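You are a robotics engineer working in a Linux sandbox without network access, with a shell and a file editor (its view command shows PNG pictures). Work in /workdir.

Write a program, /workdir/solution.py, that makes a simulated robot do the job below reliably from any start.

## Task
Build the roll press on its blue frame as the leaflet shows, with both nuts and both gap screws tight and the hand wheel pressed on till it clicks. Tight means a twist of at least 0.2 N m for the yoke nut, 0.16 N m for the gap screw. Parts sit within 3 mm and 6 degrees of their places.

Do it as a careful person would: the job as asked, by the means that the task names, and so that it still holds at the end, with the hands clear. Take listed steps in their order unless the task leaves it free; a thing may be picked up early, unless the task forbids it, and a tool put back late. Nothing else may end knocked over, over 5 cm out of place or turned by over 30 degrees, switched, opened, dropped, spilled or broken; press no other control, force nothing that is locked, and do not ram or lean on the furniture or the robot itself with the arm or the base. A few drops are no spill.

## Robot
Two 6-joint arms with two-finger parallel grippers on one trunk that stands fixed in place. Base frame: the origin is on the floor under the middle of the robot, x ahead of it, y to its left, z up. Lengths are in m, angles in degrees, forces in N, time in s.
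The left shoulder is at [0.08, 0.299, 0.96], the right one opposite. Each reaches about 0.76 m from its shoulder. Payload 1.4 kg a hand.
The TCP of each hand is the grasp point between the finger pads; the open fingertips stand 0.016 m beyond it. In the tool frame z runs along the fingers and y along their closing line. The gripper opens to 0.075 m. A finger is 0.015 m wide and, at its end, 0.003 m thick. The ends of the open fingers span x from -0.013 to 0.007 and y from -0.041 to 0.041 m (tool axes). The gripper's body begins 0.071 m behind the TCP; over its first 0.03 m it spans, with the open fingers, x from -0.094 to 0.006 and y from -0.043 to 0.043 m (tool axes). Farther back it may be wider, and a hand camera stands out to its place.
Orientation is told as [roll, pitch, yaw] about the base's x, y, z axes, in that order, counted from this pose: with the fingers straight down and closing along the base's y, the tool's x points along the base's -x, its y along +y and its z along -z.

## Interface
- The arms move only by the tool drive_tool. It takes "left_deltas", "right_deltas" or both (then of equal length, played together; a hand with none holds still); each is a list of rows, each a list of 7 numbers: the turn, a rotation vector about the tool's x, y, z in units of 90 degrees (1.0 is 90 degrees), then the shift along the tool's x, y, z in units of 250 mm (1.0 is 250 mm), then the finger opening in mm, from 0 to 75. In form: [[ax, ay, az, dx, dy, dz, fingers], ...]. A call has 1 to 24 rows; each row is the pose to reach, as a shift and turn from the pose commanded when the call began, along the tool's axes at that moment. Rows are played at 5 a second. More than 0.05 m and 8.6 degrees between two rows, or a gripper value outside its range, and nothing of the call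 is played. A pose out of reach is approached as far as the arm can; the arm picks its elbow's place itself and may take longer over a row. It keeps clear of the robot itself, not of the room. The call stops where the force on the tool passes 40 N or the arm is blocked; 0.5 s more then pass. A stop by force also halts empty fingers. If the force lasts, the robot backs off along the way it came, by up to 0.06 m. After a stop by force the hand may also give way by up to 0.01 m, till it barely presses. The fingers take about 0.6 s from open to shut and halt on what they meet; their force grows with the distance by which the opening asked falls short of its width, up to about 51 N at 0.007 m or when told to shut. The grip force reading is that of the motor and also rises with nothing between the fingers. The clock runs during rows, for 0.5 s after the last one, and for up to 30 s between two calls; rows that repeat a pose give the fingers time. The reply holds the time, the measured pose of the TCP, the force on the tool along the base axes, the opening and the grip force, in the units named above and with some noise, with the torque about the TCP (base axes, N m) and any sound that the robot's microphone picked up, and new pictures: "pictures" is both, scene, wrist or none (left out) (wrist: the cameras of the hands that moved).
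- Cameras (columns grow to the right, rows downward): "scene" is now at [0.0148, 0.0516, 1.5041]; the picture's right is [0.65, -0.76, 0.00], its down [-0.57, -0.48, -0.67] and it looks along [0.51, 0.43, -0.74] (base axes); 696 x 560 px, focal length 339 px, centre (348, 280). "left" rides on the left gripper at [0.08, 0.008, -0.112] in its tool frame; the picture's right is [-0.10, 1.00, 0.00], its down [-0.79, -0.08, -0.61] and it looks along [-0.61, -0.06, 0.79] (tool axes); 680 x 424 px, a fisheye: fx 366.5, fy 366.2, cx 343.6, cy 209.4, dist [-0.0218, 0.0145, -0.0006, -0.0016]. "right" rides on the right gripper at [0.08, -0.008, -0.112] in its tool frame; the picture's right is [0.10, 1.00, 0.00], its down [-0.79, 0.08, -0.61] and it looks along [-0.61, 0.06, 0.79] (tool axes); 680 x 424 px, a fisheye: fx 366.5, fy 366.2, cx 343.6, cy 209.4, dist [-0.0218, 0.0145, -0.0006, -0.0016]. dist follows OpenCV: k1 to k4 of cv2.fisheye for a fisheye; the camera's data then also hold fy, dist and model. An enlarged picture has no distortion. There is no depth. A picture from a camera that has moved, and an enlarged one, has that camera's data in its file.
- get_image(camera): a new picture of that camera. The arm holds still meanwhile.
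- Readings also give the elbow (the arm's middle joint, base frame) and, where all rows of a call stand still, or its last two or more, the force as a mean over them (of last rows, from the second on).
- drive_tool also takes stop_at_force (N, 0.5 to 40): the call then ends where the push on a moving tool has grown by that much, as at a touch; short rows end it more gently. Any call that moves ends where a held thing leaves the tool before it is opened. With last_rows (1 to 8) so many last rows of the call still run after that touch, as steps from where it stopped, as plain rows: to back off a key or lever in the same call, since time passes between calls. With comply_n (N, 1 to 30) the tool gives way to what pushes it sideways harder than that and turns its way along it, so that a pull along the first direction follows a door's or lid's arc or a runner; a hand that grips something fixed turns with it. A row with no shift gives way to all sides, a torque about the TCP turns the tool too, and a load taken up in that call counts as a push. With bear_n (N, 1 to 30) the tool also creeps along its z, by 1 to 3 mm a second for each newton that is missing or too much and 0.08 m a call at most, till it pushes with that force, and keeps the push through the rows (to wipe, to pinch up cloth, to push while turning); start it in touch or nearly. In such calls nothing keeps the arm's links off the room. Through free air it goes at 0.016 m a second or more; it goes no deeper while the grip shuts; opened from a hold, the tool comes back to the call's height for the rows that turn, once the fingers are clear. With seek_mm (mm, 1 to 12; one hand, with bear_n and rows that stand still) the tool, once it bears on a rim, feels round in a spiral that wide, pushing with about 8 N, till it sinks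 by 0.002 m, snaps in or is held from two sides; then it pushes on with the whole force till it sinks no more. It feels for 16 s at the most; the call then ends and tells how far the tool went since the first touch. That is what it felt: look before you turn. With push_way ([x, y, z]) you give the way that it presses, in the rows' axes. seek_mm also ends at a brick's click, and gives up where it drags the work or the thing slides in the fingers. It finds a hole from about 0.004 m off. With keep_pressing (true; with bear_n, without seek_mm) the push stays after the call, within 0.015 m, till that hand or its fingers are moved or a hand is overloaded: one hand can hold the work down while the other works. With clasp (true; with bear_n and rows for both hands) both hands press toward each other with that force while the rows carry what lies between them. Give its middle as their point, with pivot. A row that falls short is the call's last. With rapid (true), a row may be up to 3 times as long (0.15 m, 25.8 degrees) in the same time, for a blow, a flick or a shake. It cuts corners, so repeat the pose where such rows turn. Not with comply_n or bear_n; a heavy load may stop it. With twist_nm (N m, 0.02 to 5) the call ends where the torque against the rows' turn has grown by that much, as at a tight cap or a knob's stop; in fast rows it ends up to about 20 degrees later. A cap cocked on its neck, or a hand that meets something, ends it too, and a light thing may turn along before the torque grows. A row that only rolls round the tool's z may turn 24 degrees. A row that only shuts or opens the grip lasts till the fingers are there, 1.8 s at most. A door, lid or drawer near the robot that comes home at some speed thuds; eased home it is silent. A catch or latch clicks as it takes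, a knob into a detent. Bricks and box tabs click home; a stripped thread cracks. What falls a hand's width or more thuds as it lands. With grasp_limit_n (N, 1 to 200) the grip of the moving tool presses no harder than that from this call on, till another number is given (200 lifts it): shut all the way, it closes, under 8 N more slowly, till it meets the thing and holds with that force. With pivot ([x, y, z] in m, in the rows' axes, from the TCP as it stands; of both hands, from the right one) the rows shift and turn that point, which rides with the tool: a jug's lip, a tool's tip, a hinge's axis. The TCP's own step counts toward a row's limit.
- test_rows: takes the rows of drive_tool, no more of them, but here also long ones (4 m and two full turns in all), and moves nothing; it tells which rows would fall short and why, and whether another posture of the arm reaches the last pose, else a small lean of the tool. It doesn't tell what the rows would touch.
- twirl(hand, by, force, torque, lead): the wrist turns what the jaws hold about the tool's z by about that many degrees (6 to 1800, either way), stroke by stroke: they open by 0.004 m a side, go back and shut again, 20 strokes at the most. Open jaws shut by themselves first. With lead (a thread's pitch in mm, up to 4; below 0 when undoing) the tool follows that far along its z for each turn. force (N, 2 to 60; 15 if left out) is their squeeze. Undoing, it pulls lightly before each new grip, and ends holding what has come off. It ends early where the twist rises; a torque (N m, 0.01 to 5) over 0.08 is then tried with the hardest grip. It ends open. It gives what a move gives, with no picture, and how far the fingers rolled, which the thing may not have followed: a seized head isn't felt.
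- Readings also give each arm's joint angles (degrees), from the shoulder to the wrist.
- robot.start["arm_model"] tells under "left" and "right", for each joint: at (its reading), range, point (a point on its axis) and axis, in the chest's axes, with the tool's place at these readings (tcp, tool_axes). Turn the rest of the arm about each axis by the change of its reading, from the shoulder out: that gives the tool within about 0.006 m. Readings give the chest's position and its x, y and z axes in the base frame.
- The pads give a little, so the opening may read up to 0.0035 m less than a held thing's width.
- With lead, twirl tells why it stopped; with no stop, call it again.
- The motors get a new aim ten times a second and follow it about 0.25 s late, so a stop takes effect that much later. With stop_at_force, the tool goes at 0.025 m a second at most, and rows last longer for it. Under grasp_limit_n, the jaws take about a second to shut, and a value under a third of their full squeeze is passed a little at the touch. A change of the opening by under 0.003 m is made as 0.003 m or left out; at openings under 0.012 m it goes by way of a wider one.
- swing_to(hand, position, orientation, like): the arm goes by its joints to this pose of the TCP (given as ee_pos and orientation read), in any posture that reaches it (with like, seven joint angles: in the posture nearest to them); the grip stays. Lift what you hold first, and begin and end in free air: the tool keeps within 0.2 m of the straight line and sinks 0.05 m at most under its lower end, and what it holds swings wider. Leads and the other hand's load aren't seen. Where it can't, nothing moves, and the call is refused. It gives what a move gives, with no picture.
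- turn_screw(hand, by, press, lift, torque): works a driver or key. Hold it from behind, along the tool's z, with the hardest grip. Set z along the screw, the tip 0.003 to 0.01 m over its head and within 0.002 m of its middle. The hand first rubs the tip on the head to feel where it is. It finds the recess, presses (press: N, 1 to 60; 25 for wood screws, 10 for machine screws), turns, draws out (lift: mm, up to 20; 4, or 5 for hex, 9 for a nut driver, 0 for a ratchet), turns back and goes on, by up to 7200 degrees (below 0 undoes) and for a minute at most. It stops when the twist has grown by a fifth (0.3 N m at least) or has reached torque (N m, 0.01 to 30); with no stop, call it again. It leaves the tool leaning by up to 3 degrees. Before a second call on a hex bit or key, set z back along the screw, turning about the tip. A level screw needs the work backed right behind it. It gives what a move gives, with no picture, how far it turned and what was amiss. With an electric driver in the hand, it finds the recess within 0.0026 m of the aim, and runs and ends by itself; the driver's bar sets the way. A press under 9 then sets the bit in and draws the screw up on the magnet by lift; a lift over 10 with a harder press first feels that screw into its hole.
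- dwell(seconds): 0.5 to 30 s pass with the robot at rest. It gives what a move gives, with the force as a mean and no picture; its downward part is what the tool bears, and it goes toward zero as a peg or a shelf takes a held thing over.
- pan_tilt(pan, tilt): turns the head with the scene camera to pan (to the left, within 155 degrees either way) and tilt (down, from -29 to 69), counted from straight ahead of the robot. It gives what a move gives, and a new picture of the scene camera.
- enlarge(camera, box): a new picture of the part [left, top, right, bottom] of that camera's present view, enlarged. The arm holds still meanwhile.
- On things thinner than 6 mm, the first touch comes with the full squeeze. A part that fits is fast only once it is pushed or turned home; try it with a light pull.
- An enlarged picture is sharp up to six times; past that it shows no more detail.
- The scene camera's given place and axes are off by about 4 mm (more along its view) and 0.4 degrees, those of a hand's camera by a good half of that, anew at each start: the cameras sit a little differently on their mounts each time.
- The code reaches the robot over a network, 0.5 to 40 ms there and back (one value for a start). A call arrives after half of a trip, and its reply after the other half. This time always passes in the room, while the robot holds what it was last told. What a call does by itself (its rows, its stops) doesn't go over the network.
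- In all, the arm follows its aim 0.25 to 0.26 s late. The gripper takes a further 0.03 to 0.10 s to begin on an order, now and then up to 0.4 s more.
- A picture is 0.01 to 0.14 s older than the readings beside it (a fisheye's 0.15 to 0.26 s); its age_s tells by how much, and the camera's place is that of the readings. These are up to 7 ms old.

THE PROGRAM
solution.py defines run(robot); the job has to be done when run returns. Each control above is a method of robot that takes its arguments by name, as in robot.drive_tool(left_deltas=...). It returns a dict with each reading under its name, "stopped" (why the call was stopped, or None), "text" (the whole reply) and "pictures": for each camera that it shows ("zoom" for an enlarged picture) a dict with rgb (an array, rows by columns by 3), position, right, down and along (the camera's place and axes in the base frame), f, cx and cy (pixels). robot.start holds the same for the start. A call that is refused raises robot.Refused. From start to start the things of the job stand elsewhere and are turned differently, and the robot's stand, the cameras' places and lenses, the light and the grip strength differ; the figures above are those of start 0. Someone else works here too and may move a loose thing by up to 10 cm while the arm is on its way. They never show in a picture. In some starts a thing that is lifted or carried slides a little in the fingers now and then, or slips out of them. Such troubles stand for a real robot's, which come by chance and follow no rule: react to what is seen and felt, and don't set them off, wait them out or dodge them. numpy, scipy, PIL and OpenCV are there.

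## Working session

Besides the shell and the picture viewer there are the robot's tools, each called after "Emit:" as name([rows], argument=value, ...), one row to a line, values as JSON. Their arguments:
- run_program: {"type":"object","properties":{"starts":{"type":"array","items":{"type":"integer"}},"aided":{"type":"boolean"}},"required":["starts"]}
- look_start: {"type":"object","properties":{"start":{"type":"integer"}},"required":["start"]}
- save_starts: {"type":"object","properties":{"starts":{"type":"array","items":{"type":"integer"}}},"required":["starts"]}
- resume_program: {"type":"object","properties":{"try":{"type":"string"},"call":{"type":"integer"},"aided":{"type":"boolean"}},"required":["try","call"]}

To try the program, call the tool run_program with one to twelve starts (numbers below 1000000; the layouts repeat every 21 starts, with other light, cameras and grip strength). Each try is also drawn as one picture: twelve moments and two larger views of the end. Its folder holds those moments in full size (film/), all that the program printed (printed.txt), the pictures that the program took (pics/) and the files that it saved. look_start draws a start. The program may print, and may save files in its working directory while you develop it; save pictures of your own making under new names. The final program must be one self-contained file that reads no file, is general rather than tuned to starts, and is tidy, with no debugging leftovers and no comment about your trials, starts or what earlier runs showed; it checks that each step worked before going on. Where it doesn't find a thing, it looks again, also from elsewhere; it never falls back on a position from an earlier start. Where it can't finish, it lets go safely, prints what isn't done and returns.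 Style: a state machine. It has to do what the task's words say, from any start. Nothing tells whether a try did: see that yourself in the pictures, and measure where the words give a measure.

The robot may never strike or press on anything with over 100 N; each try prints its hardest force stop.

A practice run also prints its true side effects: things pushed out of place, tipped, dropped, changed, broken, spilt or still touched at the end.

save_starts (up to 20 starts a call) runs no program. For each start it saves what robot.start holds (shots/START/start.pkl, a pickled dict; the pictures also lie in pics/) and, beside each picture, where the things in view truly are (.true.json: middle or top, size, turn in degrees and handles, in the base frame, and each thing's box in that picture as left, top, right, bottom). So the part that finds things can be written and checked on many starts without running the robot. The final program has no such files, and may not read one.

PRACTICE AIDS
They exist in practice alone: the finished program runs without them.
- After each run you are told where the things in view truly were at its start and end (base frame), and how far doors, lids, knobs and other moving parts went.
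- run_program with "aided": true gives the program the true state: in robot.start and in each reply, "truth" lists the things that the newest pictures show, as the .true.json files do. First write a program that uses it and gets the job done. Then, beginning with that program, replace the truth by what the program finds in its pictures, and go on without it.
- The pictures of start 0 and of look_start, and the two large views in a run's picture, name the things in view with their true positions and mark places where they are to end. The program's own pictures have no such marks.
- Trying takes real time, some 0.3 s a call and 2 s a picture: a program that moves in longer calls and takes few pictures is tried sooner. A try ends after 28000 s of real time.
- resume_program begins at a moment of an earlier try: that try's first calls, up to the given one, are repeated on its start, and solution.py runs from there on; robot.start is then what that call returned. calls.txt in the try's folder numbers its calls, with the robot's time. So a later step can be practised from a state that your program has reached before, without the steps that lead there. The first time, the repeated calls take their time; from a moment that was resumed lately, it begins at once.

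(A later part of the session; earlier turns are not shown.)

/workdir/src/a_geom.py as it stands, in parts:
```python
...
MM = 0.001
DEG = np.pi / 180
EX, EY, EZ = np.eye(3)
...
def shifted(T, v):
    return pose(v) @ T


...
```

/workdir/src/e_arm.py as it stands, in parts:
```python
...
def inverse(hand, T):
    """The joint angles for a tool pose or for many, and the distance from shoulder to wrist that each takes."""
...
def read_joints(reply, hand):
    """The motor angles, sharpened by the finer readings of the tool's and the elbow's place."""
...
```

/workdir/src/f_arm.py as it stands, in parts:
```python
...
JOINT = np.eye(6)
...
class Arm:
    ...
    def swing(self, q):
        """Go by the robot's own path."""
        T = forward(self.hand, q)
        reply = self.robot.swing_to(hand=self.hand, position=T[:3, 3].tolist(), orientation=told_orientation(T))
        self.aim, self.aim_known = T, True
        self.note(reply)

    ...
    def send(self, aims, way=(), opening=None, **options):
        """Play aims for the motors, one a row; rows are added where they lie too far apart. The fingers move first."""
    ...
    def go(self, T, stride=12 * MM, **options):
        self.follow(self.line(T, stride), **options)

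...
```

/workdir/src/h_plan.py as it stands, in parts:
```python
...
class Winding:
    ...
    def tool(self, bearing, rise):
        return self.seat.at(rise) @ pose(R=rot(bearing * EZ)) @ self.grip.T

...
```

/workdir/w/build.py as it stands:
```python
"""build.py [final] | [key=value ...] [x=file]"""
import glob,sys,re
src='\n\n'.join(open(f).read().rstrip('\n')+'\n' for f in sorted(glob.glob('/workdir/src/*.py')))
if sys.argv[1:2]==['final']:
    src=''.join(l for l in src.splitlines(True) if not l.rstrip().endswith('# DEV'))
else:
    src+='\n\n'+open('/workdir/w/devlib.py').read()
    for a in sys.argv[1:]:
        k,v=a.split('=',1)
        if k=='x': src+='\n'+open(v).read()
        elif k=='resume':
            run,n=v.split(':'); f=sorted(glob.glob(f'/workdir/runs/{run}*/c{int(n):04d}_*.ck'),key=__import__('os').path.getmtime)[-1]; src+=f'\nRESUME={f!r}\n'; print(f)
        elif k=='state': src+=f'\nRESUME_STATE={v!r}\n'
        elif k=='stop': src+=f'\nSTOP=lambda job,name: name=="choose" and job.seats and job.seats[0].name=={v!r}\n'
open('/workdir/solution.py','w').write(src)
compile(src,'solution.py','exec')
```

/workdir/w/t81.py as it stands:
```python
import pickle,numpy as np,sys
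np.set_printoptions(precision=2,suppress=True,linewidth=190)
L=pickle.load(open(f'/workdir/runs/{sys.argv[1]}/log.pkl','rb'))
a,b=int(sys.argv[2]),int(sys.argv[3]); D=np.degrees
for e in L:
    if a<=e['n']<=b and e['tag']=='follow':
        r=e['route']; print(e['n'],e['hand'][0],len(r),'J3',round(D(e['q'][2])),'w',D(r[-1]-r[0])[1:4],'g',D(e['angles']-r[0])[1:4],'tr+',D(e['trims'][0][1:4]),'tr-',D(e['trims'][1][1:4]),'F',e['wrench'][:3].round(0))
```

```bash
cd /workdir
cat > w/x61.py <<'EOF'
def EXPERIMENT(job):
    arm = job.move.arm; robot = job.robot; hand = arm.hand
    def call(rows, **k):
        r = robot.drive_tool(**{hand + "_deltas": [list(map(float, row)) + [0.0] for row in rows]}, **k)
        return np.array(read_joints(r, hand)) / DEG
    def series(name, make, n=8, **k):
        qs = [call(make(1 - 2 * (i % 2)), **k) for i in range(n)]
        qs = np.array(qs); print(name, "J3", qs[:, 2].round(2), "J2 sd", np.diff(qs[:, 1]).std().round(2), "J1 sd", np.diff(qs[:, 0]).std().round(2))
    arm.go(shifted(arm.tool(), 15 * MM * EZ))
    for s in (0.05, 0.2, 0.45, 0.9, 1.9, 3.0):
        series(f"one {s}", lambda w: [[0, 0, 0, 0, w * s / 250, 0]] * 3)
    series("3mm in 20", lambda w: [[0, 0, 0, 0, w * 0.15 * (i + 1) / 250, 0] for i in range(20)])
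    series("roll .3", lambda w: [[0, 0, w * 0.3 / 90, 0, 0, 0]] * 3)
    series("roll 1.5", lambda w: [[0, 0, w * 1.5 / 90, 0, 0, 0]] * 3)
    series("pivot", lambda w: [[w * 0.3 / 90, 0, 0, 0, 0, 0]] * 3, pivot=[0, 0, -0.5])
EOF
python3 w/build.py resume=045_start223:895 x=w/x61.py
```

```text
/workdir/runs/045_start223/c0895_insert.ck
```

Emit:
resume_program(try="045_start223", call=895)

```text
start 223: the program ran to its end; ended at 2130 s after 81 calls; force stops 0; side effects: cal table1 is still touched; picture: runs/046_start223/film.png
truly, at the start (base frame, m): lower roll middle [0.458, 0.263, 0.771], turned 3.0 degrees; long-ended upper roll middle [0.53, 0.256, 0.771], turned 3.0 degrees; press yoke middle [0.646, 0.283, 0.746], turned -96.0 degrees; half bearing middle [0.4, 0.126, 0.749], turned -77.0 degrees; double bearing middle [0.475, -0.041, 0.757], turned -52.0 degrees; half bearing middle [0.414, -0.157, 0.749], turned -120.0 degrees; feed table middle [0.735, -0.222, 0.758], turned -108.0 degrees; half bearing middle [0.39, 0.033, 0.749], turned -92.0 degrees; double bearing middle [0.414, -0.06, 0.757], turned -99.0 degrees; half bearing middle [0.449, -0.245, 0.749], turned -87.0 degrees; feed table middle [0.63, -0.258, 0.758], turned -99.0 degrees; yoke nut middle [0.518, -0.14, 0.749], turned -87.0 degrees; gap screw middle [0.59, -0.349, 0.77], turned -109.0 degrees; yoke nut middle [0.442, -0.355, 0.749], turned -78.0 degrees; gap screw middle [0.57, -0.406, 0.77], turned -109.0 degrees; hand wheel middle [0.53, -0.208, 0.776], turned 14.0 degrees
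truly, at the end (base frame, m): lower roll middle [0.59, 0.015, 0.79], turned -180.0 degrees; long-ended upper roll middle [0.59, 0.004, 0.824], turned 0.0 degrees; press yoke middle [0.59, 0.009, 0.852], turned -90.0 degrees; half bearing middle [0.59, 0.076, 0.781], turned -90.0 degrees; double bearing middle [0.59, -0.056, 0.807], turned -90.0 degrees; half bearing middle [0.59, 0.076, 0.833], turned -90.0 degrees; feed table middle [0.735, -0.222, 0.758], turned -108.0 degrees; half bearing middle [0.59, -0.056, 0.781], turned -90.0 degrees; double bearing middle [0.59, 0.076, 0.807], turned -90.0 degrees; half bearing middle [0.59, -0.056, 0.833], turned -90.0 degrees; feed table middle [0.633, 0.002, 0.842], turned -90.0 degrees; yoke nut middle [0.564, 0.076, 0.867], turned -63.0 degrees; gap screw middle [0.59, -0.057, 0.87], turned -72.0 degrees; yoke nut middle [0.616, -0.056, 0.867], turned -53.0 degrees; gap screw middle [0.59, 0.075, 0.87], turned -31.0 degrees; hand wheel middle [0.53, -0.208, 0.776], turned 14.0 degrees
one 0.05 J3 [24.62 24.63 24.63 24.64 24.91 24.91 24.9  24.9 ] J2 sd 0.04 J1 sd 0.02
one 0.2 J3 [24.9  24.9  24.89 24.89 24.83 24.82 24.82 25.29] J2 sd 0.06 J1 sd 0.02
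one 0.45 J3 [25.6  25.59 24.81 25.11 25.27 25.27 25.3  25.37] J2 sd 0.05 J1 sd 0.04
one 0.9 J3 [25.3  25.36 25.3  25.36 25.3  25.3  25.3  25.4 ] J2 sd 0.02 J1 sd 0.05
one 1.9 J3 [23.69 24.7  24.38 24.91 25.31 24.91 24.07 25.59] J2 sd 0.36 J1 sd 0.08
one 3.0 J3 [23.6  24.37 24.21 24.11 23.6  24.89 23.21 24.69] J2 sd 0.42 J1 sd 0.14
3mm in 20 J3 [22.74 23.5  23.43 23.39 24.02 24.18 24.1  24.81] J2 sd 0.33 J1 sd 0.13
roll .3 J3 [24.81 24.81 24.88 24.88 24.88 24.89 24.89 24.95] J2 sd 0.01 J1 sd 0.01
roll 1.5 J3 [26.   26.07 27.36 27.21 25.59 26.79 26.82 24.41] J2 sd 0.22 J1 sd 0.1
pivot J3 [26.42 26.71 26.71 26.7  26.69 26.66 26.65 26.58] J2 sd 0.05 J1 sd 0.01
```

```bash
cd /workdir && cat > w/x61.py <<'EOF'
def EXPERIMENT(job):
    arm = job.move.arm; robot = job.robot; hand = arm.hand
    def call(rows, **k):
        r = robot.drive_tool(**{hand + "_deltas": [list(map(float, row)) + [0.0] for row in rows]}, **k)
        return np.array(read_joints(r, hand)) / DEG
    def series(name, make, n=14, **k):
        qs = [call(make(1 - 2 * (i % 2)), **k) for i in range(n)]
        qs = np.array(qs); print(name, "J3", qs[:, 2].round(1), "sd", np.diff(qs, axis=0).std(0).round(2))
    arm.go(shifted(arm.tool(), 15 * MM * EZ))
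    side = lambda s: [[0, 0, 0, 0, s / 250, 0]] * 3
    print("noisy, hold, tiny, tiny back")
    for i in range(8):
        print(np.array([call(side(s))[2] for s in (3 - 6 * (i % 2), 0, 0.1, -0.1)]))
    for s in (0.7, 0.95, 1.1, 1.5):
        series(f"one {s}", lambda w: side(w * s))
    for a in (0.4, 0.55, 0.8):
        series(f"roll {a}", lambda w: [[0, 0, w * a / 90, 0, 0, 0]] * 3)
    series("out and back", lambda w: side(3 * w) + side(0))
EOF
python3 w/build.py resume=045_start223:895 x=w/x61.py
```

```text
/workdir/runs/045_start223/c0895_insert.ck
```

Emit:
resume_program(try="045_start223", call=895)

```text
start 223: the program ran to its end; ended at 2183 s after 145 calls; force stops 0; side effects: cal table1 is still touched; picture: runs/047_start223/film.png
truly, at the start (base frame, m): lower roll middle [0.458, 0.263, 0.771], turned 3.0 degrees; long-ended upper roll middle [0.53, 0.256, 0.771], turned 3.0 degrees; press yoke middle [0.646, 0.283, 0.746], turned -96.0 degrees; half bearing middle [0.4, 0.126, 0.749], turned -77.0 degrees; double bearing middle [0.475, -0.041, 0.757], turned -52.0 degrees; half bearing middle [0.414, -0.157, 0.749], turned -120.0 degrees; feed table middle [0.735, -0.222, 0.758], turned -108.0 degrees; half bearing middle [0.39, 0.033, 0.749], turned -92.0 degrees; double bearing middle [0.414, -0.06, 0.757], turned -99.0 degrees; half bearing middle [0.449, -0.245, 0.749], turned -87.0 degrees; feed table middle [0.63, -0.258, 0.758], turned -99.0 degrees; yoke nut middle [0.518, -0.14, 0.749], turned -87.0 degrees; gap screw middle [0.59, -0.349, 0.77], turned -109.0 degrees; yoke nut middle [0.442, -0.355, 0.749], turned -78.0 degrees; gap screw middle [0.57, -0.406, 0.77], turned -109.0 degrees; hand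 wheel middle [0.53, -0.208, 0.776], turned 14.0 degrees
truly, at the end (base frame, m): lower roll middle [0.59, 0.015, 0.79], turned -180.0 degrees; long-ended upper roll middle [0.59, 0.004, 0.824], turned 0.0 degrees; press yoke middle [0.59, 0.009, 0.852], turned -90.0 degrees; half bearing middle [0.59, 0.076, 0.781], turned -90.0 degrees; double bearing middle [0.59, -0.056, 0.807], turned -90.0 degrees; half bearing middle [0.59, 0.076, 0.833], turned -90.0 degrees; feed table middle [0.735, -0.222, 0.758], turned -108.0 degrees; half bearing middle [0.59, -0.056, 0.781], turned -90.0 degrees; double bearing middle [0.59, 0.076, 0.807], turned -90.0 degrees; half bearing middle [0.59, -0.056, 0.833], turned -90.0 degrees; feed table middle [0.633, 0.001, 0.841], turned -89.0 degrees; yoke nut middle [0.564, 0.076, 0.867], turned -63.0 degrees; gap screw middle [0.59, -0.057, 0.87], turned -72.0 degrees; yoke nut middle [0.616, -0.056, 0.867], turned -53.0 degrees; gap screw middle [0.59, 0.075, 0.87], turned -31.0 degrees; leaflet middle [0.915, -0.02, 0.873], turned -94.0 degrees
noisy, hold, tiny, tiny back
[23.17 23.11 23.11 23.08]
[24.59 24.66 24.66 24.69]
[22.7  22.7  22.69 22.5 ]
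[25.24 25.23 25.23 25.12]
[24.63 24.59 24.58 24.51]
[25.81 25.8  25.87 25.87]
[24.37 24.37 24.37 24.3 ]
[24.78 24.81 24.81 24.88]
one 0.7 J3 [25.3 25.3 25.2 24.9 24.9 24.9 25.2 24.9 24.9 24.9 24.9 24.9 25.2 25.4] sd [0.03 0.08 0.18 0.09 0.02 0.02]
one 0.95 J3 [25.2 25.2 25.2 24.9 25.4 25.5 25.8 25.8 25.7 25.9 25.7 25.4 25.1 25.2] sd [0.04 0.17 0.24 0.19 0.04 0.02]
one 1.1 J3 [25.7 25.3 25.2 24.9 25.1 25.2 25.  24.6 24.9 24.5 24.6 24.7 24.9 24.9] sd [0.05 0.18 0.22 0.2  0.01 0.01]
one 1.5 J3 [23.5 25.  24.9 24.6 24.5 24.6 24.9 24.7 24.6 24.8 24.3 24.8 25.1 24.8] sd [0.06 0.23 0.49 0.2  0.02 0.02]
roll 0.4 J3 [25.4 26.5 24.7 24.7 24.7 24.7 24.7 24.7 24.7 24.7 24.7 24.7 24.7 24.7] sd [0.01 0.12 0.59 0.23 0.02 0.01]
roll 0.55 J3 [24.1 23.8 23.8 24.1 24.  24.9 26.1 26.3 25.9 27.1 26.3 26.2 25.9 26.1] sd [0.04 0.27 0.6  0.36 0.03 0.07]
roll 0.8 J3 [25.8 26.2 25.8 26.1 25.8 26.  25.7 26.  25.7 26.  25.8 25.9 25.8 25.9] sd [0.01 0.11 0.27 0.14 0.02 0.08]
out and back J3 [26.5 28.4 25.8 28.8 25.8 27.6 25.5 28.  25.9 27.6 24.6 28.5 25.8 28.6] sd [0.02 0.25 2.6  1.28 0.03 0.02]
```

```bash
cd /workdir && cat > w/x61.py <<'EOF'
def EXPERIMENT(job):
    arm = job.move.arm; robot = job.robot; hand = arm.hand
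    arm.go(shifted(arm.tool(), 15 * MM * EZ))
    q0 = inverse(hand, arm.aim)[0]
    def series(name, steps, n=14):
        qs = []
        for i in range(n):
            arm.send([q0 + s * DEG for s in steps(i % 2)]); qs.append(arm.q / DEG)
        qs = np.array(qs); print(name, "J3", qs[:, 2].round(1), "sd", np.diff(qs, axis=0).std(0).round(2))
    for d in (0, 0.02, 0.05, 0.08, 0.12, 0.2, 0.35, 0.7):
        series(f"J1 {d}", lambda i: [i * d * JOINT[0]] * 3)
    for d in (0.3, 0.6, 1.2):
        series(f"J6 {d}", lambda i: [i * d * JOINT[5]] * 3)
    series("out and back", lambda i: [0.3 * JOINT[0]] * 2 + [0 * JOINT[0]] * 3)
EOF
python3 w/build.py resume=045_start223:895 x=w/x61.py
```

```text
/workdir/runs/045_start223/c0895_insert.ck
```

Emit:
resume_program(try="045_start223", call=895)

```text
start 223: the program ran to its end; ended at 2208 s after 169 calls; force stops 0; side effects: cal table1 is still touched; picture: runs/048_start223/film.png
truly, at the start (base frame, m): lower roll middle [0.458, 0.263, 0.771], turned 3.0 degrees; long-ended upper roll middle [0.53, 0.256, 0.771], turned 3.0 degrees; press yoke middle [0.646, 0.283, 0.746], turned -96.0 degrees; half bearing middle [0.4, 0.126, 0.749], turned -77.0 degrees; double bearing middle [0.475, -0.041, 0.757], turned -52.0 degrees; half bearing middle [0.414, -0.157, 0.749], turned -120.0 degrees; feed table middle [0.735, -0.222, 0.758], turned -108.0 degrees; half bearing middle [0.39, 0.033, 0.749], turned -92.0 degrees; double bearing middle [0.414, -0.06, 0.757], turned -99.0 degrees; half bearing middle [0.449, -0.245, 0.749], turned -87.0 degrees; feed table middle [0.63, -0.258, 0.758], turned -99.0 degrees; yoke nut middle [0.518, -0.14, 0.749], turned -87.0 degrees; gap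 screw middle [0.59, -0.349, 0.77], turned -109.0 degrees; yoke nut middle [0.442, -0.355, 0.749], turned -78.0 degrees; gap screw middle [0.57, -0.406, 0.77], turned -109.0 degrees; hand wheel middle [0.53, -0.208, 0.776], turned 14.0 degrees
truly, at the end (base frame, m): lower roll middle [0.59, 0.015, 0.79], turned -180.0 degrees; long-ended upper roll middle [0.59, 0.004, 0.824], turned 0.0 degrees; press yoke middle [0.59, 0.009, 0.852], turned -90.0 degrees; half bearing middle [0.59, 0.076, 0.781], turned -90.0 degrees; double bearing middle [0.59, -0.056, 0.807], turned -90.0 degrees; half bearing middle [0.59, 0.076, 0.833], turned -90.0 degrees; feed table middle [0.735, -0.222, 0.758], turned -108.0 degrees; half bearing middle [0.59, -0.056, 0.781], turned -90.0 degrees; double bearing middle [0.59, 0.076, 0.807], turned -90.0 degrees; half bearing middle [0.59, -0.056, 0.833], turned -90.0 degrees; feed table middle [0.635, 0.003, 0.848], turned -90.0 degrees; yoke nut middle [0.564, 0.076, 0.867], turned -63.0 degrees; gap screw middle [0.59, -0.057, 0.87], turned -72.0 degrees; yoke nut middle [0.616, -0.056, 0.867], turned -53.0 degrees; gap screw middle [0.59, 0.075, 0.87], turned -31.0 degrees; leaflet middle [0.915, -0.02, 0.873], turned -94.0 degrees
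J1 0 J3 [24.9 24.9 25.  25.  25.  25.  25.  25.1 25.1 25.1 25.1 25.1 25.1 25.1] sd [0.   0.01 0.03 0.01 0.01 0.01]
J1 0.02 J3 [25.2 25.2 25.2 25.2 25.2 25.3 25.3 25.3 25.3 25.3 25.3 25.3 25.3 25.4] sd [0.01 0.01 0.02 0.01 0.   0.  ]
J1 0.05 J3 [25.4 25.4 25.4 25.4 25.4 25.4 25.4 25.4 25.4 25.5 25.5 25.5 25.5 25.5] sd [0.   0.01 0.02 0.01 0.   0.  ]
J1 0.08 J3 [25.5 24.5 24.3 24.1 24.3 24.2 24.9 24.5 24.8 25.  25.  25.  24.9 25. ] sd [0.05 0.13 0.38 0.12 0.01 0.01]
J1 0.12 J3 [25.  25.2 25.  25.3 24.9 25.3 24.9 25.3 24.9 24.9 25.  25.2 24.9 25.3] sd [0.07 0.13 0.31 0.15 0.01 0.04]
J1 0.2 J3 [25.  24.3 23.8 24.  24.  23.9 24.7 24.7 25.8 25.5 25.1 25.4 25.  24.8] sd [0.13 0.14 0.49 0.13 0.03 0.05]
J1 0.35 J3 [24.7 24.8 24.6 24.7 25.  25.  24.8 25.2 25.1 25.6 25.3 25.8 26.6 26.5] sd [0.18 0.19 0.32 0.21 0.03 0.05]
J1 0.7 J3 [24.6 25.2 25.7 24.2 25.5 25.  26.1 26.9 22.7 26.  26.  25.9 26.1 26.9] sd [0.25 0.23 1.64 0.38 0.03 0.03]
J6 0.3 J3 [27.2 25.9 27.2 27.1 27.1 27.1 27.1 27.1 27.3 26.6 26.1 26.1 26.3 26.3] sd [0.02 0.12 0.56 0.07 0.02 0.03]
J6 0.6 J3 [26.3 26.8 27.1 27.  27.1 26.9 27.1 26.9 27.1 26.9 27.1 26.9 27.  27.6] sd [0.02 0.09 0.26 0.1  0.03 0.04]
J6 1.2 J3 [24.4 25.2 25.1 26.4 27.3 27.  27.2 27.3 26.1 27.9 28.2 28.2 28.  26.5] sd [0.03 0.21 0.87 0.23 0.02 0.2 ]
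out and back J3 [26.8 26.9 26.9 26.9 27.1 26.6 26.7 27.1 26.3 26.1 26.2 26.6 26.5 27.3] sd [0.05 0.17 0.37 0.25 0.05 0.03]
```

```bash
cd /workdir
for r in 045_start223 045_start228 045_start229 045_start234 045_start237 045_start226 043_start216 043_start221; do echo == $r; awk '/== choose rear feed table/{f=1} /== choose front feed table/{f=0} f' runs/$r/notes.txt | grep -E "plan|dive|held|TROUBLE|lowered|STOPPED|revised" | cut -c1-135 | head -19; done
```

```text
== 045_start223
[876 1984s] plan rear feed table rear  (8.6, [('r', 215)], 16) [ 0.76 -0.11 -0.64] [ 0.77  0.   -0.64] 4.286
[892 2006s] held 0.68 87 [-1.77 -0.54 -0.04  0.09  1.14 -0.29]
[941 2059s] dive [-0.9   0.25  6.64  0.84 -1.24  0.25] 2.968 [ 0.18 -0.01 -0.33]
[979 2099s] dive [-0.77 -0.07  7.58  0.89 -1.73  0.47] 2.028 [-1.43 -0.93 -0.73]
[1017 2138s] dive [-0.47 -0.    8.38  0.92 -2.18  0.24] 1.237 [-1.93 -1.36 -0.82]
[1060 2185s] dive [-1.81 -0.43 10.39  0.27 -2.59  0.53] -0.771 [ 0.28  0.68 -1.56]
[1064 2189s] held 0.57 32 [-0.44  0.27  1.43  0.19  0.2   0.04]
[1108 2237s] dive [-0.73  0.57  8.44  0.2  -1.06  0.18] 1.164 [-3.29 -2.13 -0.74]
[1150 2281s] dive [ 0.79 -0.35  8.16  0.84 -2.2   0.46] 1.457 [-0.93 -0.19 -1.09]
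[1203 2338s] dive [ 2.04 -0.06  9.66  1.32 -2.85  0.46] -0.03 [-2.22 -0.58  0.52]
[1207 2344s] held 0.58 28 [-0.17 -0.16  0.48 -0.2   0.09 -0.04]
[1236 2375s] dive [-0.48  0.19  9.9   0.49 -0.63  0.21] -0.297 [2.72 1.99 1.96]
[1274 2416s] dive [ 3.52 -0.02  7.91  1.04 -1.86  0.33] 1.699 [0.41 1.53 1.06]
[1322 2468s] dive [-3.66  1.84  9.97  2.22 -1.47  1.71] -0.351 [-1.37  0.54 -0.4 ]
[1322 2468s] TROUBLE the rear feed table does not go in
[1325 2474s] STOPPED drive_tool stopped in row 8 (right hand): the arm was blocked (hand on something outside); the commanded pose is n
[1327 2477s] STOPPED drive_tool stopped in row 9 (right hand): the arm was blocked (hand on something outside); the commanded pose is n
[1331 2487s] STOPPED drive_tool stopped in row 8 (right hand): the arm was blocked (hand on something outside); the commanded pose is n
[1334 2499s] TROUBLE the arm is held up on its way
== 045_start228
[944 2094s] plan rear feed table rear  (8.4, [('r', 215)], 20) [ 0.77 -0.02 -0.64] [ 0.77  0.   -0.64] 4.286
[961 2120s] held 0.89 71 [ 0.86 -0.42 -0.   -0.48  0.32  0.22]
[978 2138s] dive [ 2.44 -0.82 18.2   0.04 -0.36 -0.25] -8.597 [-3.74 -1.89 -0.44]
[998 2158s] dive [-0.44 -1.76  7.03  0.1   0.49  0.42] 2.573 [0.58 0.55 0.24]
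[1027 2189s] dive [ 8.04  4.31 25.76  1.7  -1.65  0.8 ] -16.14 [-1.06 -0.73 -0.2 ]
[1057 2220s] dive [-0.01  0.67 12.76  1.27  0.51  0.14] -3.155 [-0.66 -0.39 -0.34]
[1061 2225s] held 0.08 6 [-0.34  0.59 -0.12  0.06  0.13  0.04]
[1062 2225s] held 0.46 65 [ 15.4    1.16   7.53   0.25 -22.8   -0.53]
[1062 2225s] revised [ -1.37   1.21  -1.08  -0.07 -22.9   -0.28] None
[1062 2225s] TROUBLE the rear feed table has slid in the fingers
[1068 2235s] held 0.38 66 [-0.58 -0.77  6.5   0.    2.42 -0.03]
[1074 2245s] plan rear feed table rear  (8.6, [('r', 216)], 21) [ 0.78 -0.03 -0.63] [ 0.78  0.   -0.63] 7.5
[1090 2267s] held 0.65 78 [ 0.29  0.06  0.29 -0.07 -1.36  0.  ]
[1107 2286s] dive [-0.07  0.25  9.73 -0.01 -0.23  0.32] -0.128 [ 1.17  0.84 -0.09]
[1121 2300s] dive [ 0.19  0.48  8.81  0.21 -0.48  0.12] 0.79 [0.07 0.28 0.11]
[1133 2311s] dive [ 1.41 -0.48  9.73 -0.19 -0.82  0.63] -0.131 [-2.25 -1.37  0.14]
[1145 2324s] dive [-1.44  0.24  9.24  0.42 -0.11  0.  ] 0.359 [ 0.48  0.02 -0.64]
[1149 2329s] held 0.62 33 [-0.11 -0.38  2.77  0.15  0.34  0.04]
[1160 2340s] dive [ 0.02  1.03 11.04 -0.39  0.02  0.08] -1.443 [-1.67 -1.4  -0.86]
== 045_start229
[1104 2193s] plan rear feed table rear  (8.2, [('r', 215)], 14) [ 0.68  0.36 -0.64] [ 0.77  0.   -0.64] 4.286
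[1124 2221s] held 0.73 106 [-1.49 -0.12 -0.13 -0.34  0.    0.13]
[1187 2290s] dive [-1.3   0.07 11.52  0.41 -0.26 -0.01] -1.918 [-3.1  -2.28 -0.67]
[1241 2348s] dive [-1.68 -0.24  7.97  0.63 -1.75  0.92] 1.635 [1.59 0.9  1.07]
[1296 2408s] dive [ 1.49  0.49 14.35  0.98 -3.61  0.66] -4.706 [-3.13 -2.03 -0.67]
[1346 2462s] dive [ 1.28  0.72  7.74  0.57 -3.62  0.16] 1.901 [ 0.44 -0.34 -0.3 ]
[1350 2467s] held 0.52 47 [ 0.46  0.11 -0.18  0.26 -0.78  0.07]
[1400 2519s] dive [ 8.61  4.34 20.52  0.98 -2.08 -0.64] -10.902 [-0.35 -0.59 -0.22]
[1455 2579s] dive [ 9.01  3.41 29.68  1.36 -3.83  0.02] -20.032 [-3.93 -2.25 -0.27]
[1500 2627s] dive [ 3.32 -0.39  5.78 -0.65 -1.26  0.17] 3.829 [-0.68 -0.19 -0.88]
[1500 2627s] lowered [ 3.32 -0.39  5.78 -0.65 -1.26  0.17] 4.286 [-0.68 -0.19 -0.88]
[1518 2656s] plan rear feed table rear  (8.4, [('r', 215)], 37) [ 0.66 -0.39 -0.64] [ 0.77  0.   -0.64] 4.286
[1537 2685s] held 0.58 74 [-0.88 -0.49  0.37 -0.39  0.15 -0.08]
[1626 2782s] TROUBLE the rear feed table cannot be lined up
[1632 2792s] held 0.28 49 [ 0.54 -0.57  2.94  0.16 -1.84  0.22]
[1633 2792s] held 0.47 82 [2.56 0.17 6.98 0.28 0.92 0.19]
[1638 2802s] plan rear feed table rear  (6.7, [('l', 212)], 28) [ 0.73  0.   -0.68] [ 0.73  0.   -0.68] 0.0
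[1661 2841s] held 0.87 87 [ 0.93  0.06 -0.27 -0.21 -0.5  -0.32]
[1739 2925s] TROUBLE the rear feed table cannot be lined up
== 045_start234
[1220 2472s] plan rear feed table rear  (6.8, [('r', 212)], 17) [ 0.67 -0.29 -0.68] [ 0.73  0.   -0.68] 0.0
[1235 2494s] held 0.47 42 [ 0.39 -2.34  0.16  0.17 -0.69 -0.07]
[1266 2528s] dive [ 3.85  3.12 17.33  1.48 -1.71  0.58] -7.716 [-3.45 -2.49 -0.59]
[1319 2585s] dive [-2.31  0.06  9.66 -0.25 -1.86  0.52] -0.048 [2.19 1.37 0.08]
[1371 2641s] dive [ 1.2   0.44  9.32  0.42 -3.79  0.2 ] 0.322 [ 0.64  0.34 -1.04]
[1423 2697s] dive [-1.71  0.52  9.9   0.22 -3.87  0.89] -0.258 [ 1.27  0.85 -0.22]
[1479 2758s] dive [-2.46  0.01  9.26 -0.   -2.53  0.29] 0.357 [-2.03 -1.45 -0.7 ]
[1522 2803s] dive [ 2.25  0.69 18.48 -0.15 -2.63 -0.2 ] -8.863 [-3.59 -2.46 -0.78]
[1573 2859s] dive [ 5.61  2.03 18.49  0.78 -4.51  0.11] -8.828 [-3.73 -2.59 -0.62]
[1578 2865s] held 0.33 47 [ 0.15 -1.92 -0.19  0.04  0.56 -0.01]
[1579 2865s] held 0.49 68 [ 6.81 -0.73  4.14  0.2  -9.34 -0.73]
[1579 2865s] revised [ 1.04 -2.94  1.86 -0.84 -9.77 -0.29] None
[1579 2865s] TROUBLE the rear feed table has slid in the fingers
[1585 2875s] held 0.69 121 [-7.3   2.99 -1.45  0.08  3.93  0.39]
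[1592 2885s] plan rear feed table rear  (6.7, [('l', 212)], 34) [ 0.73  0.   -0.68] [ 0.73  0.   -0.68] 0.0
[1612 2921s] held 0.6 87 [ 1.16  0.01  0.03  0.35 -0.93 -0.68]
[1643 2954s] dive [ 0.3   0.12  0.2  -0.25 -0.59 -0.31] 9.401 [ 0.41 -0.15 -0.38]
[1643 2954s] lowered [ 0.3   0.12  0.2  -0.25 -0.59 -0.31] 0.0 [ 0.41 -0.15 -0.38]
== 045_start237
[1004 2126s] plan rear feed table spare (11.1, [('r', 28), ('l', 209)], 21) [ 0.59 -0.27 -0.77] [ 0.64  0.   -0.77] 0.0
[1019 2152s] held 0.86 143 [-0.91 -0.27 -3.13 -0.11 -0.07  0.13]
[1024 2160s] plan rear feed table rear  (5.7, [('l', 209)], 18) [ 0.69  0.   -0.72] [ 0.69  0.   -0.72] 0.0
[1044 2196s] held 0.3 46 [-0.39 -0.84 -0.22 -0.75  0.39  0.23]
[1045 2196s] held 0.53 78 [-2.39 -0.69  8.56 -0.39  1.56  1.39]
[1045 2196s] revised [ 5.06  0.03  7.07  0.69 -1.64  1.27] None
[1045 2196s] TROUBLE the rear feed table has slid in the fingers
[1051 2207s] held 0.37 68 [-1.02 -0.1  -0.31 -0.02  0.15  0.02]
[1055 2214s] plan rear feed table rear  (5.8, [('l', 210)], 20) [ 0.71  0.   -0.71] [ 0.71  0.   -0.71] 0.0
[1070 2233s] held 0.69 83 [-1.03 -1.05  0.18 -0.24 -0.17 -0.82]
[1121 2290s] dive [-0.6   0.58  9.24  0.16 -1.9  -0.18] 0.368 [-1.48  1.   -0.66]
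[1160 2333s] dive [ 0.48  0.1  11.38  0.01 -2.36 -0.2 ] -1.762 [-2.98  1.66 -0.82]
[1212 2390s] dive [ 1.72 -0.23  8.    0.02 -2.37 -0.26] 1.613 [-2.65  1.67 -1.06]
[1248 2429s] dive [-2.23  0.4   8.46 -0.1  -1.56 -0.07] 1.15 [-1.45  0.77 -0.76]
[1252 2434s] held 0.84 74 [-2.16 -0.15  1.42 -0.14  3.31 -0.13]
[1264 2446s] dive [-0.83  1.8  14.7   0.66  0.01 -0.01] -5.094 [-2.87  2.   -0.64]
[1274 2457s] dive [-1.93  0.35  9.6  -0.17  0.05  0.47] 0.001 [-0.97  0.76  0.28]
[1293 2476s] dive [ 0.51  0.44  1.15  0.27 -0.16  0.22] 8.452 [-2.05  1.13 -1.03]
[1293 2476s] lowered [ 0.51  0.44  1.15  0.27 -0.16  0.22] 0.0 [-2.05  1.13 -1.03]
== 045_start226
[1005 2178s] plan rear feed table spare (10.6, [('r', 23), ('l', 211)], 19) [ 0.26 -0.01 -0.97] [ 0.26  0.   -0.97] 0.0
[1020 2202s] held 0.7 111 [-0.05  0.77 -0.23  0.29 -0.24  0.02]
[1026 2210s] plan rear feed table rear  (6.3, [('l', 211)], 27) [ 0.72  0.   -0.69] [ 0.72  0.   -0.69] 0.0
[1046 2246s] held 0.79 68 [-0.07 -0.31 -0.12  0.27 -0.33 -0.12]
[1092 2296s] dive [ 1.92 -0.66  9.31  1.01 -0.    0.47] 0.297 [ 2.63 -1.78  2.41]
[1146 2355s] dive [-2.77  1.25  6.51 -0.14 -2.98 -0.09] 3.117 [ 0.21 -0.49 -0.38]
[1147 2357s] lowered [ 4.66 -3.21  0.51 -0.95 -0.97  0.31] 0.0 [ 0.1  0.9 -2.5]
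== 043_start216
[940 2087s] plan rear feed table spare (11.4, [('r', 28), ('l', 211)], 27) [ 0.59 -0.27 -0.77] [ 0.64  0.   -0.77] 0.0
[954 2111s] held 0.79 130 [-0.01 -0.06 -0.49  0.19  1.22  0.11]
[958 2118s] plan rear feed table rear  (6.1, [('l', 211)], 20) [ 0.72  0.   -0.69] [ 0.72  0.   -0.69] 0.0
[977 2153s] held 0.72 99 [ 0.67 -1.3  -0.43 -0.01 -0.73  0.26]
[1015 2195s] dive [ 1.62 -1.14  9.25 -0.32 -0.16  0.4 ] 0.355 [-2.23  1.33 -0.44]
[1055 2239s] dive [ 1.75 -1.38 -0.43 -0.62 -1.34 -0.56] 10.033 [ 2.26 -1.02 -1.3 ]
[1055 2239s] lowered [ 1.75 -1.38 -0.43 -0.62 -1.34 -0.56] 0.0 [ 2.26 -1.02 -1.3 ]
== 043_start221
[879 1916s] plan rear feed table rear  (9.9, [('r', 216)], 19) [ 0.77 -0.07 -0.63] [ 0.78  0.   -0.63] 6.429
[894 1938s] held 0.7 84 [ 1.83  0.55 -0.14 -0.14  0.26  0.11]
[907 1953s] dive [1.07 0.24 9.22 0.63 0.02 0.27] 0.383 [2.34 1.88 0.42]
[921 1967s] dive [ 2.36  1.17 15.86  0.77 -0.11  0.22] -6.256 [ 1.4   1.65 -0.07]
[934 1980s] dive [ 1.05 -0.34  7.79  0.41  0.4   0.17] 1.814 [-2.02 -1.29 -0.83]
[934 1980s] lowered [ 1.05 -0.34  7.79  0.41  0.4   0.17] 6.429 [-2.02 -1.29 -0.83]
```

```bash
cd /workdir && cat > w/x61.py <<'EOF'
def EXPERIMENT(job):
    arm = job.move.arm; robot = job.robot; hand = arm.hand
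    arm.go(shifted(arm.tool(), 25 * MM * EZ - 5 * MM * EX))
    q0 = inverse(hand, arm.aim)[0]
    def series(name, steps, n=16, **k):
        qs = []
        for i in range(n):
            arm.send([q0 + s * DEG * JOINT[1] for s in steps(1 - 2 * (i % 2))], **k); qs.append(arm.q / DEG)
        qs = np.array(qs); print(name, "J3", qs[:, 2].round(1), "sd", qs.std(0).round(2)[:4])
    series("1 row", lambda w: [w * 1.0] * 3)
    series("1 row no hold", lambda w: [w * 1.0])
    series("6 rows", lambda w: list(np.linspace(-w, w, 7)[1:]) + [w])
    series("22 rows", lambda w: list(np.linspace(-w, w, 23)[1:]) + [w])
    series("1 row + small", lambda w: [w * 0.9, w * 0.9, w * 1.0, w * 1.0])
    series("1 row + tiny", lambda w: [w * 0.97, w * 0.97, w * 1.0, w * 1.0])
    series("1 row, force stop", lambda w: [w * 1.0] * 2, stop_at_force=30)
EOF
python3 w/build.py resume=045_start223:895 x=w/x61.py
```

```text
/workdir/runs/045_start223/c0895_insert.ck
```

Emit:
resume_program(try="045_start223", call=895)

```text
start 223: the program ran to its end; ended at 2224 s after 113 calls; force stops 0; side effects: cal table1 is still touched; picture: runs/049_start223/film.png
truly, at the start (base frame, m): lower roll middle [0.458, 0.263, 0.771], turned 3.0 degrees; long-ended upper roll middle [0.53, 0.256, 0.771], turned 3.0 degrees; press yoke middle [0.646, 0.283, 0.746], turned -96.0 degrees; half bearing middle [0.4, 0.126, 0.749], turned -77.0 degrees; double bearing middle [0.475, -0.041, 0.757], turned -52.0 degrees; half bearing middle [0.414, -0.157, 0.749], turned -120.0 degrees; feed table middle [0.735, -0.222, 0.758], turned -108.0 degrees; half bearing middle [0.39, 0.033, 0.749], turned -92.0 degrees; double bearing middle [0.414, -0.06, 0.757], turned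 -99.0 degrees; half bearing middle [0.449, -0.245, 0.749], turned -87.0 degrees; feed table middle [0.63, -0.258, 0.758], turned -99.0 degrees; yoke nut middle [0.518, -0.14, 0.749], turned -87.0 degrees; gap screw middle [0.59, -0.349, 0.77], turned -109.0 degrees; yoke nut middle [0.442, -0.355, 0.749], turned -78.0 degrees; gap screw middle [0.57, -0.406, 0.77], turned -109.0 degrees; hand wheel middle [0.53, -0.208, 0.776], turned 14.0 degrees
truly, at the end (base frame, m): lower roll middle [0.59, 0.015, 0.79], turned -180.0 degrees; long-ended upper roll middle [0.59, 0.004, 0.824], turned 0.0 degrees; press yoke middle [0.59, 0.009, 0.852], turned -90.0 degrees; half bearing middle [0.59, 0.076, 0.781], turned -90.0 degrees; double bearing middle [0.59, -0.056, 0.807], turned -90.0 degrees; half bearing middle [0.59, 0.076, 0.833], turned -90.0 degrees; feed table middle [0.735, -0.222, 0.758], turned -108.0 degrees; half bearing middle [0.59, -0.056, 0.781], turned -90.0 degrees; double bearing middle [0.59, 0.076, 0.807], turned -90.0 degrees; half bearing middle [0.59, -0.056, 0.833], turned -90.0 degrees; feed table middle [0.631, 0.006, 0.858], turned -89.0 degrees; yoke nut middle [0.564, 0.076, 0.867], turned -63.0 degrees; gap screw middle [0.59, -0.057, 0.87], turned -72.0 degrees; yoke nut middle [0.616, -0.056, 0.867], turned -53.0 degrees; gap screw middle [0.59, 0.075, 0.87], turned -31.0 degrees; leaflet middle [0.915, -0.02, 0.873], turned -94.0 degrees
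1 row J3 [28.9 28.  29.2 28.  25.7 26.7 27.4 24.9 26.9 26.7 26.6 26.7 27.6 27.  25.7 26.1] sd [0.02 0.36 1.12 0.54]
1 row no hold J3 [29.5 28.2 28.5 29.  27.8 27.7 28.5 27.1 27.9 27.6 28.  27.6 27.2 27.5 26.6 26.5] sd [0.03 0.21 0.78 0.21]
6 rows J3 [27.  25.6 27.4 26.2 25.9 22.8 25.5 25.7 27.  23.4 25.3 25.8 25.2 24.2 25.7 24.6] sd [0.03 0.45 1.2  0.61]
22 rows J3 [24.8 21.2 25.4 22.4 25.7 24.2 25.4 25.1 22.3 20.7 22.9 19.3 23.7 21.5 23.4 19.4] sd [0.02 0.29 2.04 0.89]
1 row + small J3 [22.9 23.  23.4 24.5 25.1 21.8 23.6 17.3 23.6 23.3 19.8 19.5 23.6 21.2 25.1 20.3] sd [0.03 0.37 2.13 0.87]
1 row + tiny J3 [20.7 20.4 18.9 19.6 19.6 19.4 21.6 20.1 19.8 19.2 24.  19.9 24.7 14.6 20.7 14.8] sd [0.03 0.53 2.5  0.94]
1 row, force stop J3 [21.8 17.6 16.9 14.8 19.1 12.7 23.3 13.6 17.4 13.1 18.7 13.2 16.5 13.2 15.9 13.6] sd [0.03 1.49 3.13 1.69]
```

```bash
cd /workdir && cat > w/x61.py <<'EOF'
def EXPERIMENT(job):
    arm = job.move.arm; robot = job.robot; hand = arm.hand
    arm.go(shifted(arm.tool(), 25 * MM * EZ - 5 * MM * EX))
    q0 = inverse(hand, arm.aim)[0]; print(q0 / DEG)
    def series(name, steps, n=30, **k):
        arm.swing(q0); qs = [arm.q / DEG]
        for i in range(n):
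            arm.send([q0 + s * DEG * JOINT[1] for s in steps(1 - 2 * (i % 2))], **k); qs.append(arm.q / DEG)
        qs = np.array(qs); print(name, "J3", " ".join(f"{x:.1f}" for x in qs[:, 2]))
    for a in (1.0, 1.0, 0.93, 0.5, 0.25):
        series(f"{a}", lambda w: [w * a] * 3)
    r = robot.drive_tool(**{hand + "_deltas": [[0.0123456, 0, 0, 0.0012345, 0, 0, 0]] * 2}); print(r["text"][:200], list(r))
EOF
python3 w/build.py resume=045_start223:895 x=w/x61.py
```

```text
/workdir/runs/045_start223/c0895_insert.ck
```

Emit:
resume_program(try="045_start223", call=895)

```text
start 223: the program ran to its end; ended at 2187 s after 157 calls; force stops 0; side effects: cal table1 is still touched; picture: runs/050_start223/film.png
truly, at the start (base frame, m): lower roll middle [0.458, 0.263, 0.771], turned 3.0 degrees; long-ended upper roll middle [0.53, 0.256, 0.771], turned 3.0 degrees; press yoke middle [0.646, 0.283, 0.746], turned -96.0 degrees; half bearing middle [0.4, 0.126, 0.749], turned -77.0 degrees; double bearing middle [0.475, -0.041, 0.757], turned -52.0 degrees; half bearing middle [0.414, -0.157, 0.749], turned -120.0 degrees; feed table middle [0.735, -0.222, 0.758], turned -108.0 degrees; half bearing middle [0.39, 0.033, 0.749], turned -92.0 degrees; double bearing middle [0.414, -0.06, 0.757], turned -99.0 degrees; half bearing middle [0.449, -0.245, 0.749], turned -87.0 degrees; feed table middle [0.63, -0.258, 0.758], turned -99.0 degrees; yoke nut middle [0.518, -0.14, 0.749], turned -87.0 degrees; gap screw middle [0.59, -0.349, 0.77], turned -109.0 degrees; yoke nut middle [0.442, -0.355, 0.749], turned -78.0 degrees; gap screw middle [0.57, -0.406, 0.77], turned -109.0 degrees; hand wheel middle [0.53, -0.208, 0.776], turned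 14.0 degrees
truly, at the end (base frame, m): lower roll middle [0.59, 0.015, 0.79], turned -180.0 degrees; long-ended upper roll middle [0.59, 0.004, 0.824], turned 0.0 degrees; press yoke middle [0.59, 0.009, 0.852], turned -90.0 degrees; half bearing middle [0.59, 0.076, 0.781], turned -90.0 degrees; double bearing middle [0.59, -0.056, 0.807], turned -90.0 degrees; half bearing middle [0.59, 0.076, 0.833], turned -90.0 degrees; feed table middle [0.735, -0.222, 0.758], turned -108.0 degrees; half bearing middle [0.59, -0.056, 0.781], turned -90.0 degrees; double bearing middle [0.59, 0.076, 0.807], turned -90.0 degrees; half bearing middle [0.59, -0.056, 0.833], turned -90.0 degrees; feed table middle [0.632, 0.009, 0.864], turned -89.0 degrees; yoke nut middle [0.564, 0.076, 0.867], turned -63.0 degrees; gap screw middle [0.59, -0.057, 0.87], turned -72.0 degrees; yoke nut middle [0.616, -0.056, 0.867], turned -53.0 degrees; gap screw middle [0.59, 0.075, 0.87], turned -31.0 degrees; leaflet middle [0.915, -0.02, 0.873], turned -94.0 degrees
[ 32.52  67.91  28.09  35.74 112.89  18.1 ]
1.0 J3 28.0 29.6 30.0 29.8 27.5 29.2 27.8 26.4 25.7 26.9 27.2 27.2 23.6 27.5 26.3 25.3 26.1 27.1 25.3 28.3 27.6 29.6 25.3 26.4 26.1 28.2 27.3 28.8 25.5 27.2 26.3
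1.0 J3 26.3 27.8 25.2 27.5 26.0 26.1 26.2 27.0 27.5 27.5 26.3 26.3 26.4 27.0 26.6 26.8 25.5 24.9 24.4 26.5 25.4 26.9 26.3 26.7 26.4 25.4 22.0 25.0 24.9 27.0 27.2
0.93 J3 28.5 28.3 28.2 29.9 28.2 28.3 28.4 27.8 27.8 27.6 27.4 28.5 26.7 27.7 27.3 27.3 26.7 27.9 27.7 27.6 28.5 30.0 28.9 27.4 27.2 27.4 26.7 26.7 27.5 25.9 26.0
0.5 J3 28.0 29.1 28.5 28.8 29.2 29.2 26.1 28.7 28.0 29.5 27.3 28.7 28.0 28.0 27.1 28.1 27.3 26.9 27.2 28.3 28.5 29.7 29.9 29.7 29.2 29.2 29.0 29.0 28.9 29.5 29.5
0.25 J3 29.4 27.5 28.1 28.6 27.9 28.8 27.5 29.7 28.6 28.7 28.0 28.2 28.2 28.4 28.3 30.4 28.5 29.4 28.0 29.7 29.9 29.6 27.6 29.8 28.0 28.7 29.0 30.9 29.9 30.4 30.3
t: 2187.1
left_ee_pos: [0.1482, 0.6265, 0.9727]
left_orientation: [-0.1, -15.3, 74.8]
left_ft_force: [0.3, 0.0, -0.6]
left_ft_torque: [-0.01, -0.01, 0.02]
left_grip_width: 0.0444
left_finger_force: 0. ['stopped', 'text', 't', 'left_ee_pos', 'left_orientation', 'left_ft_force', 'left_ft_torque', 'left_grip_width', 'left_finger_force', 'left_joint angles', 'left_elbow', 'right_ee_pos', 'right_orientation', 'right_ft_force', 'right_ft_torque', 'right_grip_width', 'right_finger_force', 'right_joint angles', 'right_elbow', "right joints allow a turn about the tool's z of", 'chest position', 'chest axes', 'head pan, tilt', 'pictures']
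```

```bash
cd /workdir && python3 w/t81.py 045_start234 1236 1292 | cut -c1-175
```

```text
1236 r 2 J3 36 w [ 0.62  0.   -1.31] g [-0.06  0.52 -1.35] tr+ [-0.26 -0.55  0.19] tr- [-0.42 -0.11  0.18] F [-0.  0. -1.]
1237 r 5 J3 32 w [ 4.7  -1.95 -0.75] g [ 5.85 -3.71 -2.02] tr+ [-0.01 -0.55  0.19] tr- [-0.42 -0.11  0.2 ] F [ 1.  2. -0.]
1241 r 2 J3 32 w [-0.25  0.    1.01] g [-0.41 -0.29  1.6 ] tr+ [-0.13 -0.55  0.19] tr- [-0.42  0.01  0.32] F [ 1.  0. -3.]
1242 r 2 J3 31 w [ 0.3   0.   -0.33] g [ 0.78 -0.51 -0.27] tr+ [-0.13 -0.55 -0.06] tr- [-0.34  0.01  0.32] F [ 3.  2. -0.]
1244 r 2 J3 34 w [-0.25  0.    0.24] g [-2.1   3.29 -0.81] tr+ [-0.37 -0.55 -0.06] tr- [-0.34  0.01  0.29] F [-3. -2. -2.]
1245 r 2 J3 36 w [ 0.33  0.   -1.09] g [ 0.16  1.53 -3.03] tr+ [-0.37 -0.55  0.19] tr- [-0.09  0.01  0.29] F [4. 3. 1.]
1247 r 2 J3 39 w [-0.57  0.    0.96] g [-1.8   2.69  0.12] tr+ [-0.29 -0.55  0.19] tr- [-0.09  0.01  0.54] F [ 2.  1. -1.]
1248 r 2 J3 40 w [ 0.    0.   -1.13] g [-0.03  0.89 -1.22] tr+ [-0.29 -0.55  0.44] tr- [0.16 0.01 0.54] F [4. 2. 1.]
1249 r 2 J3 40 w [-0.35  0.   -0.57] g [-0.47  0.29 -0.41] tr+ [-0.29 -0.55  0.44] tr- [0.16 0.01 0.59] F [-1. -1. -1.]
1250 r 2 J3 40 w [ 0.    0.   -0.35] g [-0.11  0.45 -0.43] tr+ [-0.29 -0.55  0.44] tr- [0.22 0.01 0.5 ] F [-2. -2.  0.]
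1251 r 2 J3 40 w [-0.12  0.   -0.24] g [ 0.33 -0.07 -0.45] tr+ [-0.29 -0.55  0.44] tr- [0.22 0.01 0.54] F [3. 3. 2.]
1252 r 2 J3 40 w [-0.42  0.    0.27] g [-0.47 -0.68  1.31] tr+ [-0.29 -0.55  0.44] tr- [0.   0.01 0.65] F [ 3.  2. -0.]
1255 r 2 J3 40 w [ 0.36  0.   -0.48] g [ 0.37  0.26 -0.3 ] tr+ [-0.29 -0.55  0.19] tr- [0.03 0.01 0.65] F [-1.  1. -0.]
1256 r 2 J3 40 w [-0.11  0.   -0.39] g [-0.22  0.02 -0.22] tr+ [-0.29 -0.55  0.19] tr- [0.03 0.01 0.56] F [-4. -2. -1.]
1257 r 2 J3 40 w [ 0.    0.   -0.16] g [-0.3  -0.11  0.18] tr+ [-0.29 -0.55  0.19] tr- [0.08 0.01 0.47] F [-4. -3. -1.]
1258 r 2 J3 38 w [ 0.43  0.   -0.25] g [ 1.35 -1.35  0.26] tr+ [-0.29 -0.55  0.19] tr- [0.08 0.01 0.3 ] F [-2. -1. -2.]
1259 r 2 J3 38 w [-0.32  0.    0.58] g [-0.09 -0.49  1.52] tr+ [-0.54 -0.55  0.19] tr- [0.08 0.01 0.05] F [-0. -1. -1.]
1260 r 2 J3 37 w [ 0.    0.   -0.57] g [ 0.28 -0.49 -0.19] tr+ [-0.54 -0.55 -0.06] tr- [-0.03  0.01  0.05] F [ 1.  1. -1.]
1263 r 2 J3 39 w [0.95 0.   0.  ] g [ 0.13  1.33 -0.87] tr+ [-0.54 -0.55 -0.06] tr- [-0.03  0.01 -0.13] F [-4. -3. -2.]
1267 r 2 J3 37 w [0.25 0.   0.  ] g [ 0.32 -0.5   0.27] tr+ [-0.54 -0.55 -0.06] tr- [-0.03  0.01 -0.13] F [ 1. -0.  0.]
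1270 r 2 J3 36 w [0.   0.   0.86] g [-0.26 -1.2   1.9 ] tr+ [-0.58 -0.55 -0.06] tr- [-0.03  0.01 -0.13] F [1. 1. 0.]
1272 r 2 J3 34 w [0.79 0.   0.  ] g [ 1.52 -2.    0.97] tr+ [-0.58 -0.55 -0.31] tr- [-0.03  0.01 -0.13] F [ 2.  1. -0.]
1273 r 2 J3 33 w [0.17 0.   0.53] g [ 0.48 -1.08  0.96] tr+ [-0.83 -0.55 -0.31] tr- [-0.03  0.01 -0.13] F [-3. -3. -0.]
1274 r 2 J3 33 w [0.18 0.   0.37] g [0.34 0.2  0.11] tr+ [-0.99 -0.55 -0.53] tr- [-0.03  0.01 -0.13] F [-0.  1. -0.]
1275 r 2 J3 34 w [-0.25  0.    0.  ] g [-0.46  0.88 -0.43] tr+ [-1.07 -0.55 -0.4 ] tr- [-0.03  0.01 -0.13] F [4. 3. 1.]
1276 r 2 J3 35 w [-0.21  0.   -0.11] g [-0.14  1.62 -1.98] tr+ [-1.07 -0.55 -0.4 ] tr- [ 0.08  0.01 -0.13] F [ 5.  4. -1.]
1278 r 2 J3 37 w [-0.82  0.    0.76] g [-2.11  2.14 -0.65] tr+ [-1.07 -0.55 -0.4 ] tr- [0.04 0.01 0.12] F [-1. -1. -1.]
1280 r 2 J3 38 w [0.26 0.   0.  ] g [ 0.76  0.84 -1.17] tr+ [-1.07 -0.55 -0.15] tr- [0.29 0.01 0.12] F [ 3.  3. -1.]
1281 r 2 J3 40 w [-0.87  0.    0.54] g [-1.24  1.91 -0.79] tr+ [-1.2  -0.55 -0.15] tr- [0.29 0.01 0.12] F [-2. -1. -1.]
1282 r 2 J3 41 w [-0.48  0.   -0.13] g [-0.18  0.89 -1.01] tr+ [-1.2  -0.55  0.1 ] tr- [0.48 0.01 0.12] F [ 1.  2. -0.]
1283 r 2 J3 42 w [-0.7   0.    0.18] g [-0.6   0.99 -0.4 ] tr+ [-1.2  -0.55  0.1 ] tr- [0.33 0.01 0.37] F [-2. -1.  0.]
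1284 r 2 J3 43 w [-0.53  0.   -0.2 ] g [-0.41  0.67 -0.63] tr+ [-1.2  -0.55  0.35] tr- [0.28 0.01 0.37] F [ 3.  2. -1.]
1285 r 2 J3 43 w [-0.45  0.    0.  ] g [-0.35  0.8  -0.52] tr+ [-1.2  -0.55  0.35] tr- [0.22 0.01 0.58] F [ 3.  3. -1.]
1286 r 2 J3 44 w [-0.41  0.   -0.24] g [-0.07  0.3  -0.29] tr+ [-1.2  -0.55  0.35] tr- [0.18 0.01 0.58] F [ 1.  1. -2.]
1287 r 2 J3 44 w [-0.48  0.   -0.18] g [-0.22  0.52 -0.43] tr+ [-1.2  -0.55  0.35] tr- [0.   0.01 0.6 ] F [ 2.  1. -2.]
1288 r 2 J3 45 w [-0.47  0.   -0.22] g [-0.2   0.39 -0.29] tr+ [-1.2  -0.55  0.35] tr- [-0.12  0.01  0.72] F [ 0.  2. -1.]
1289 r 2 J3 46 w [-0.45  0.   -0.27] g [-0.27  1.03 -1.17] tr+ [-1.2  -0.55  0.35] tr- [-0.26  0.01  0.76] F [6. 4. 1.]
1290 r 2 J3 47 w [-0.69  0.    0.  ] g [-0.62  1.06 -0.5 ] tr+ [-1.2  -0.55  0.35] tr- [-0.35  0.01  1.01] F [-2. -1. -1.]
```

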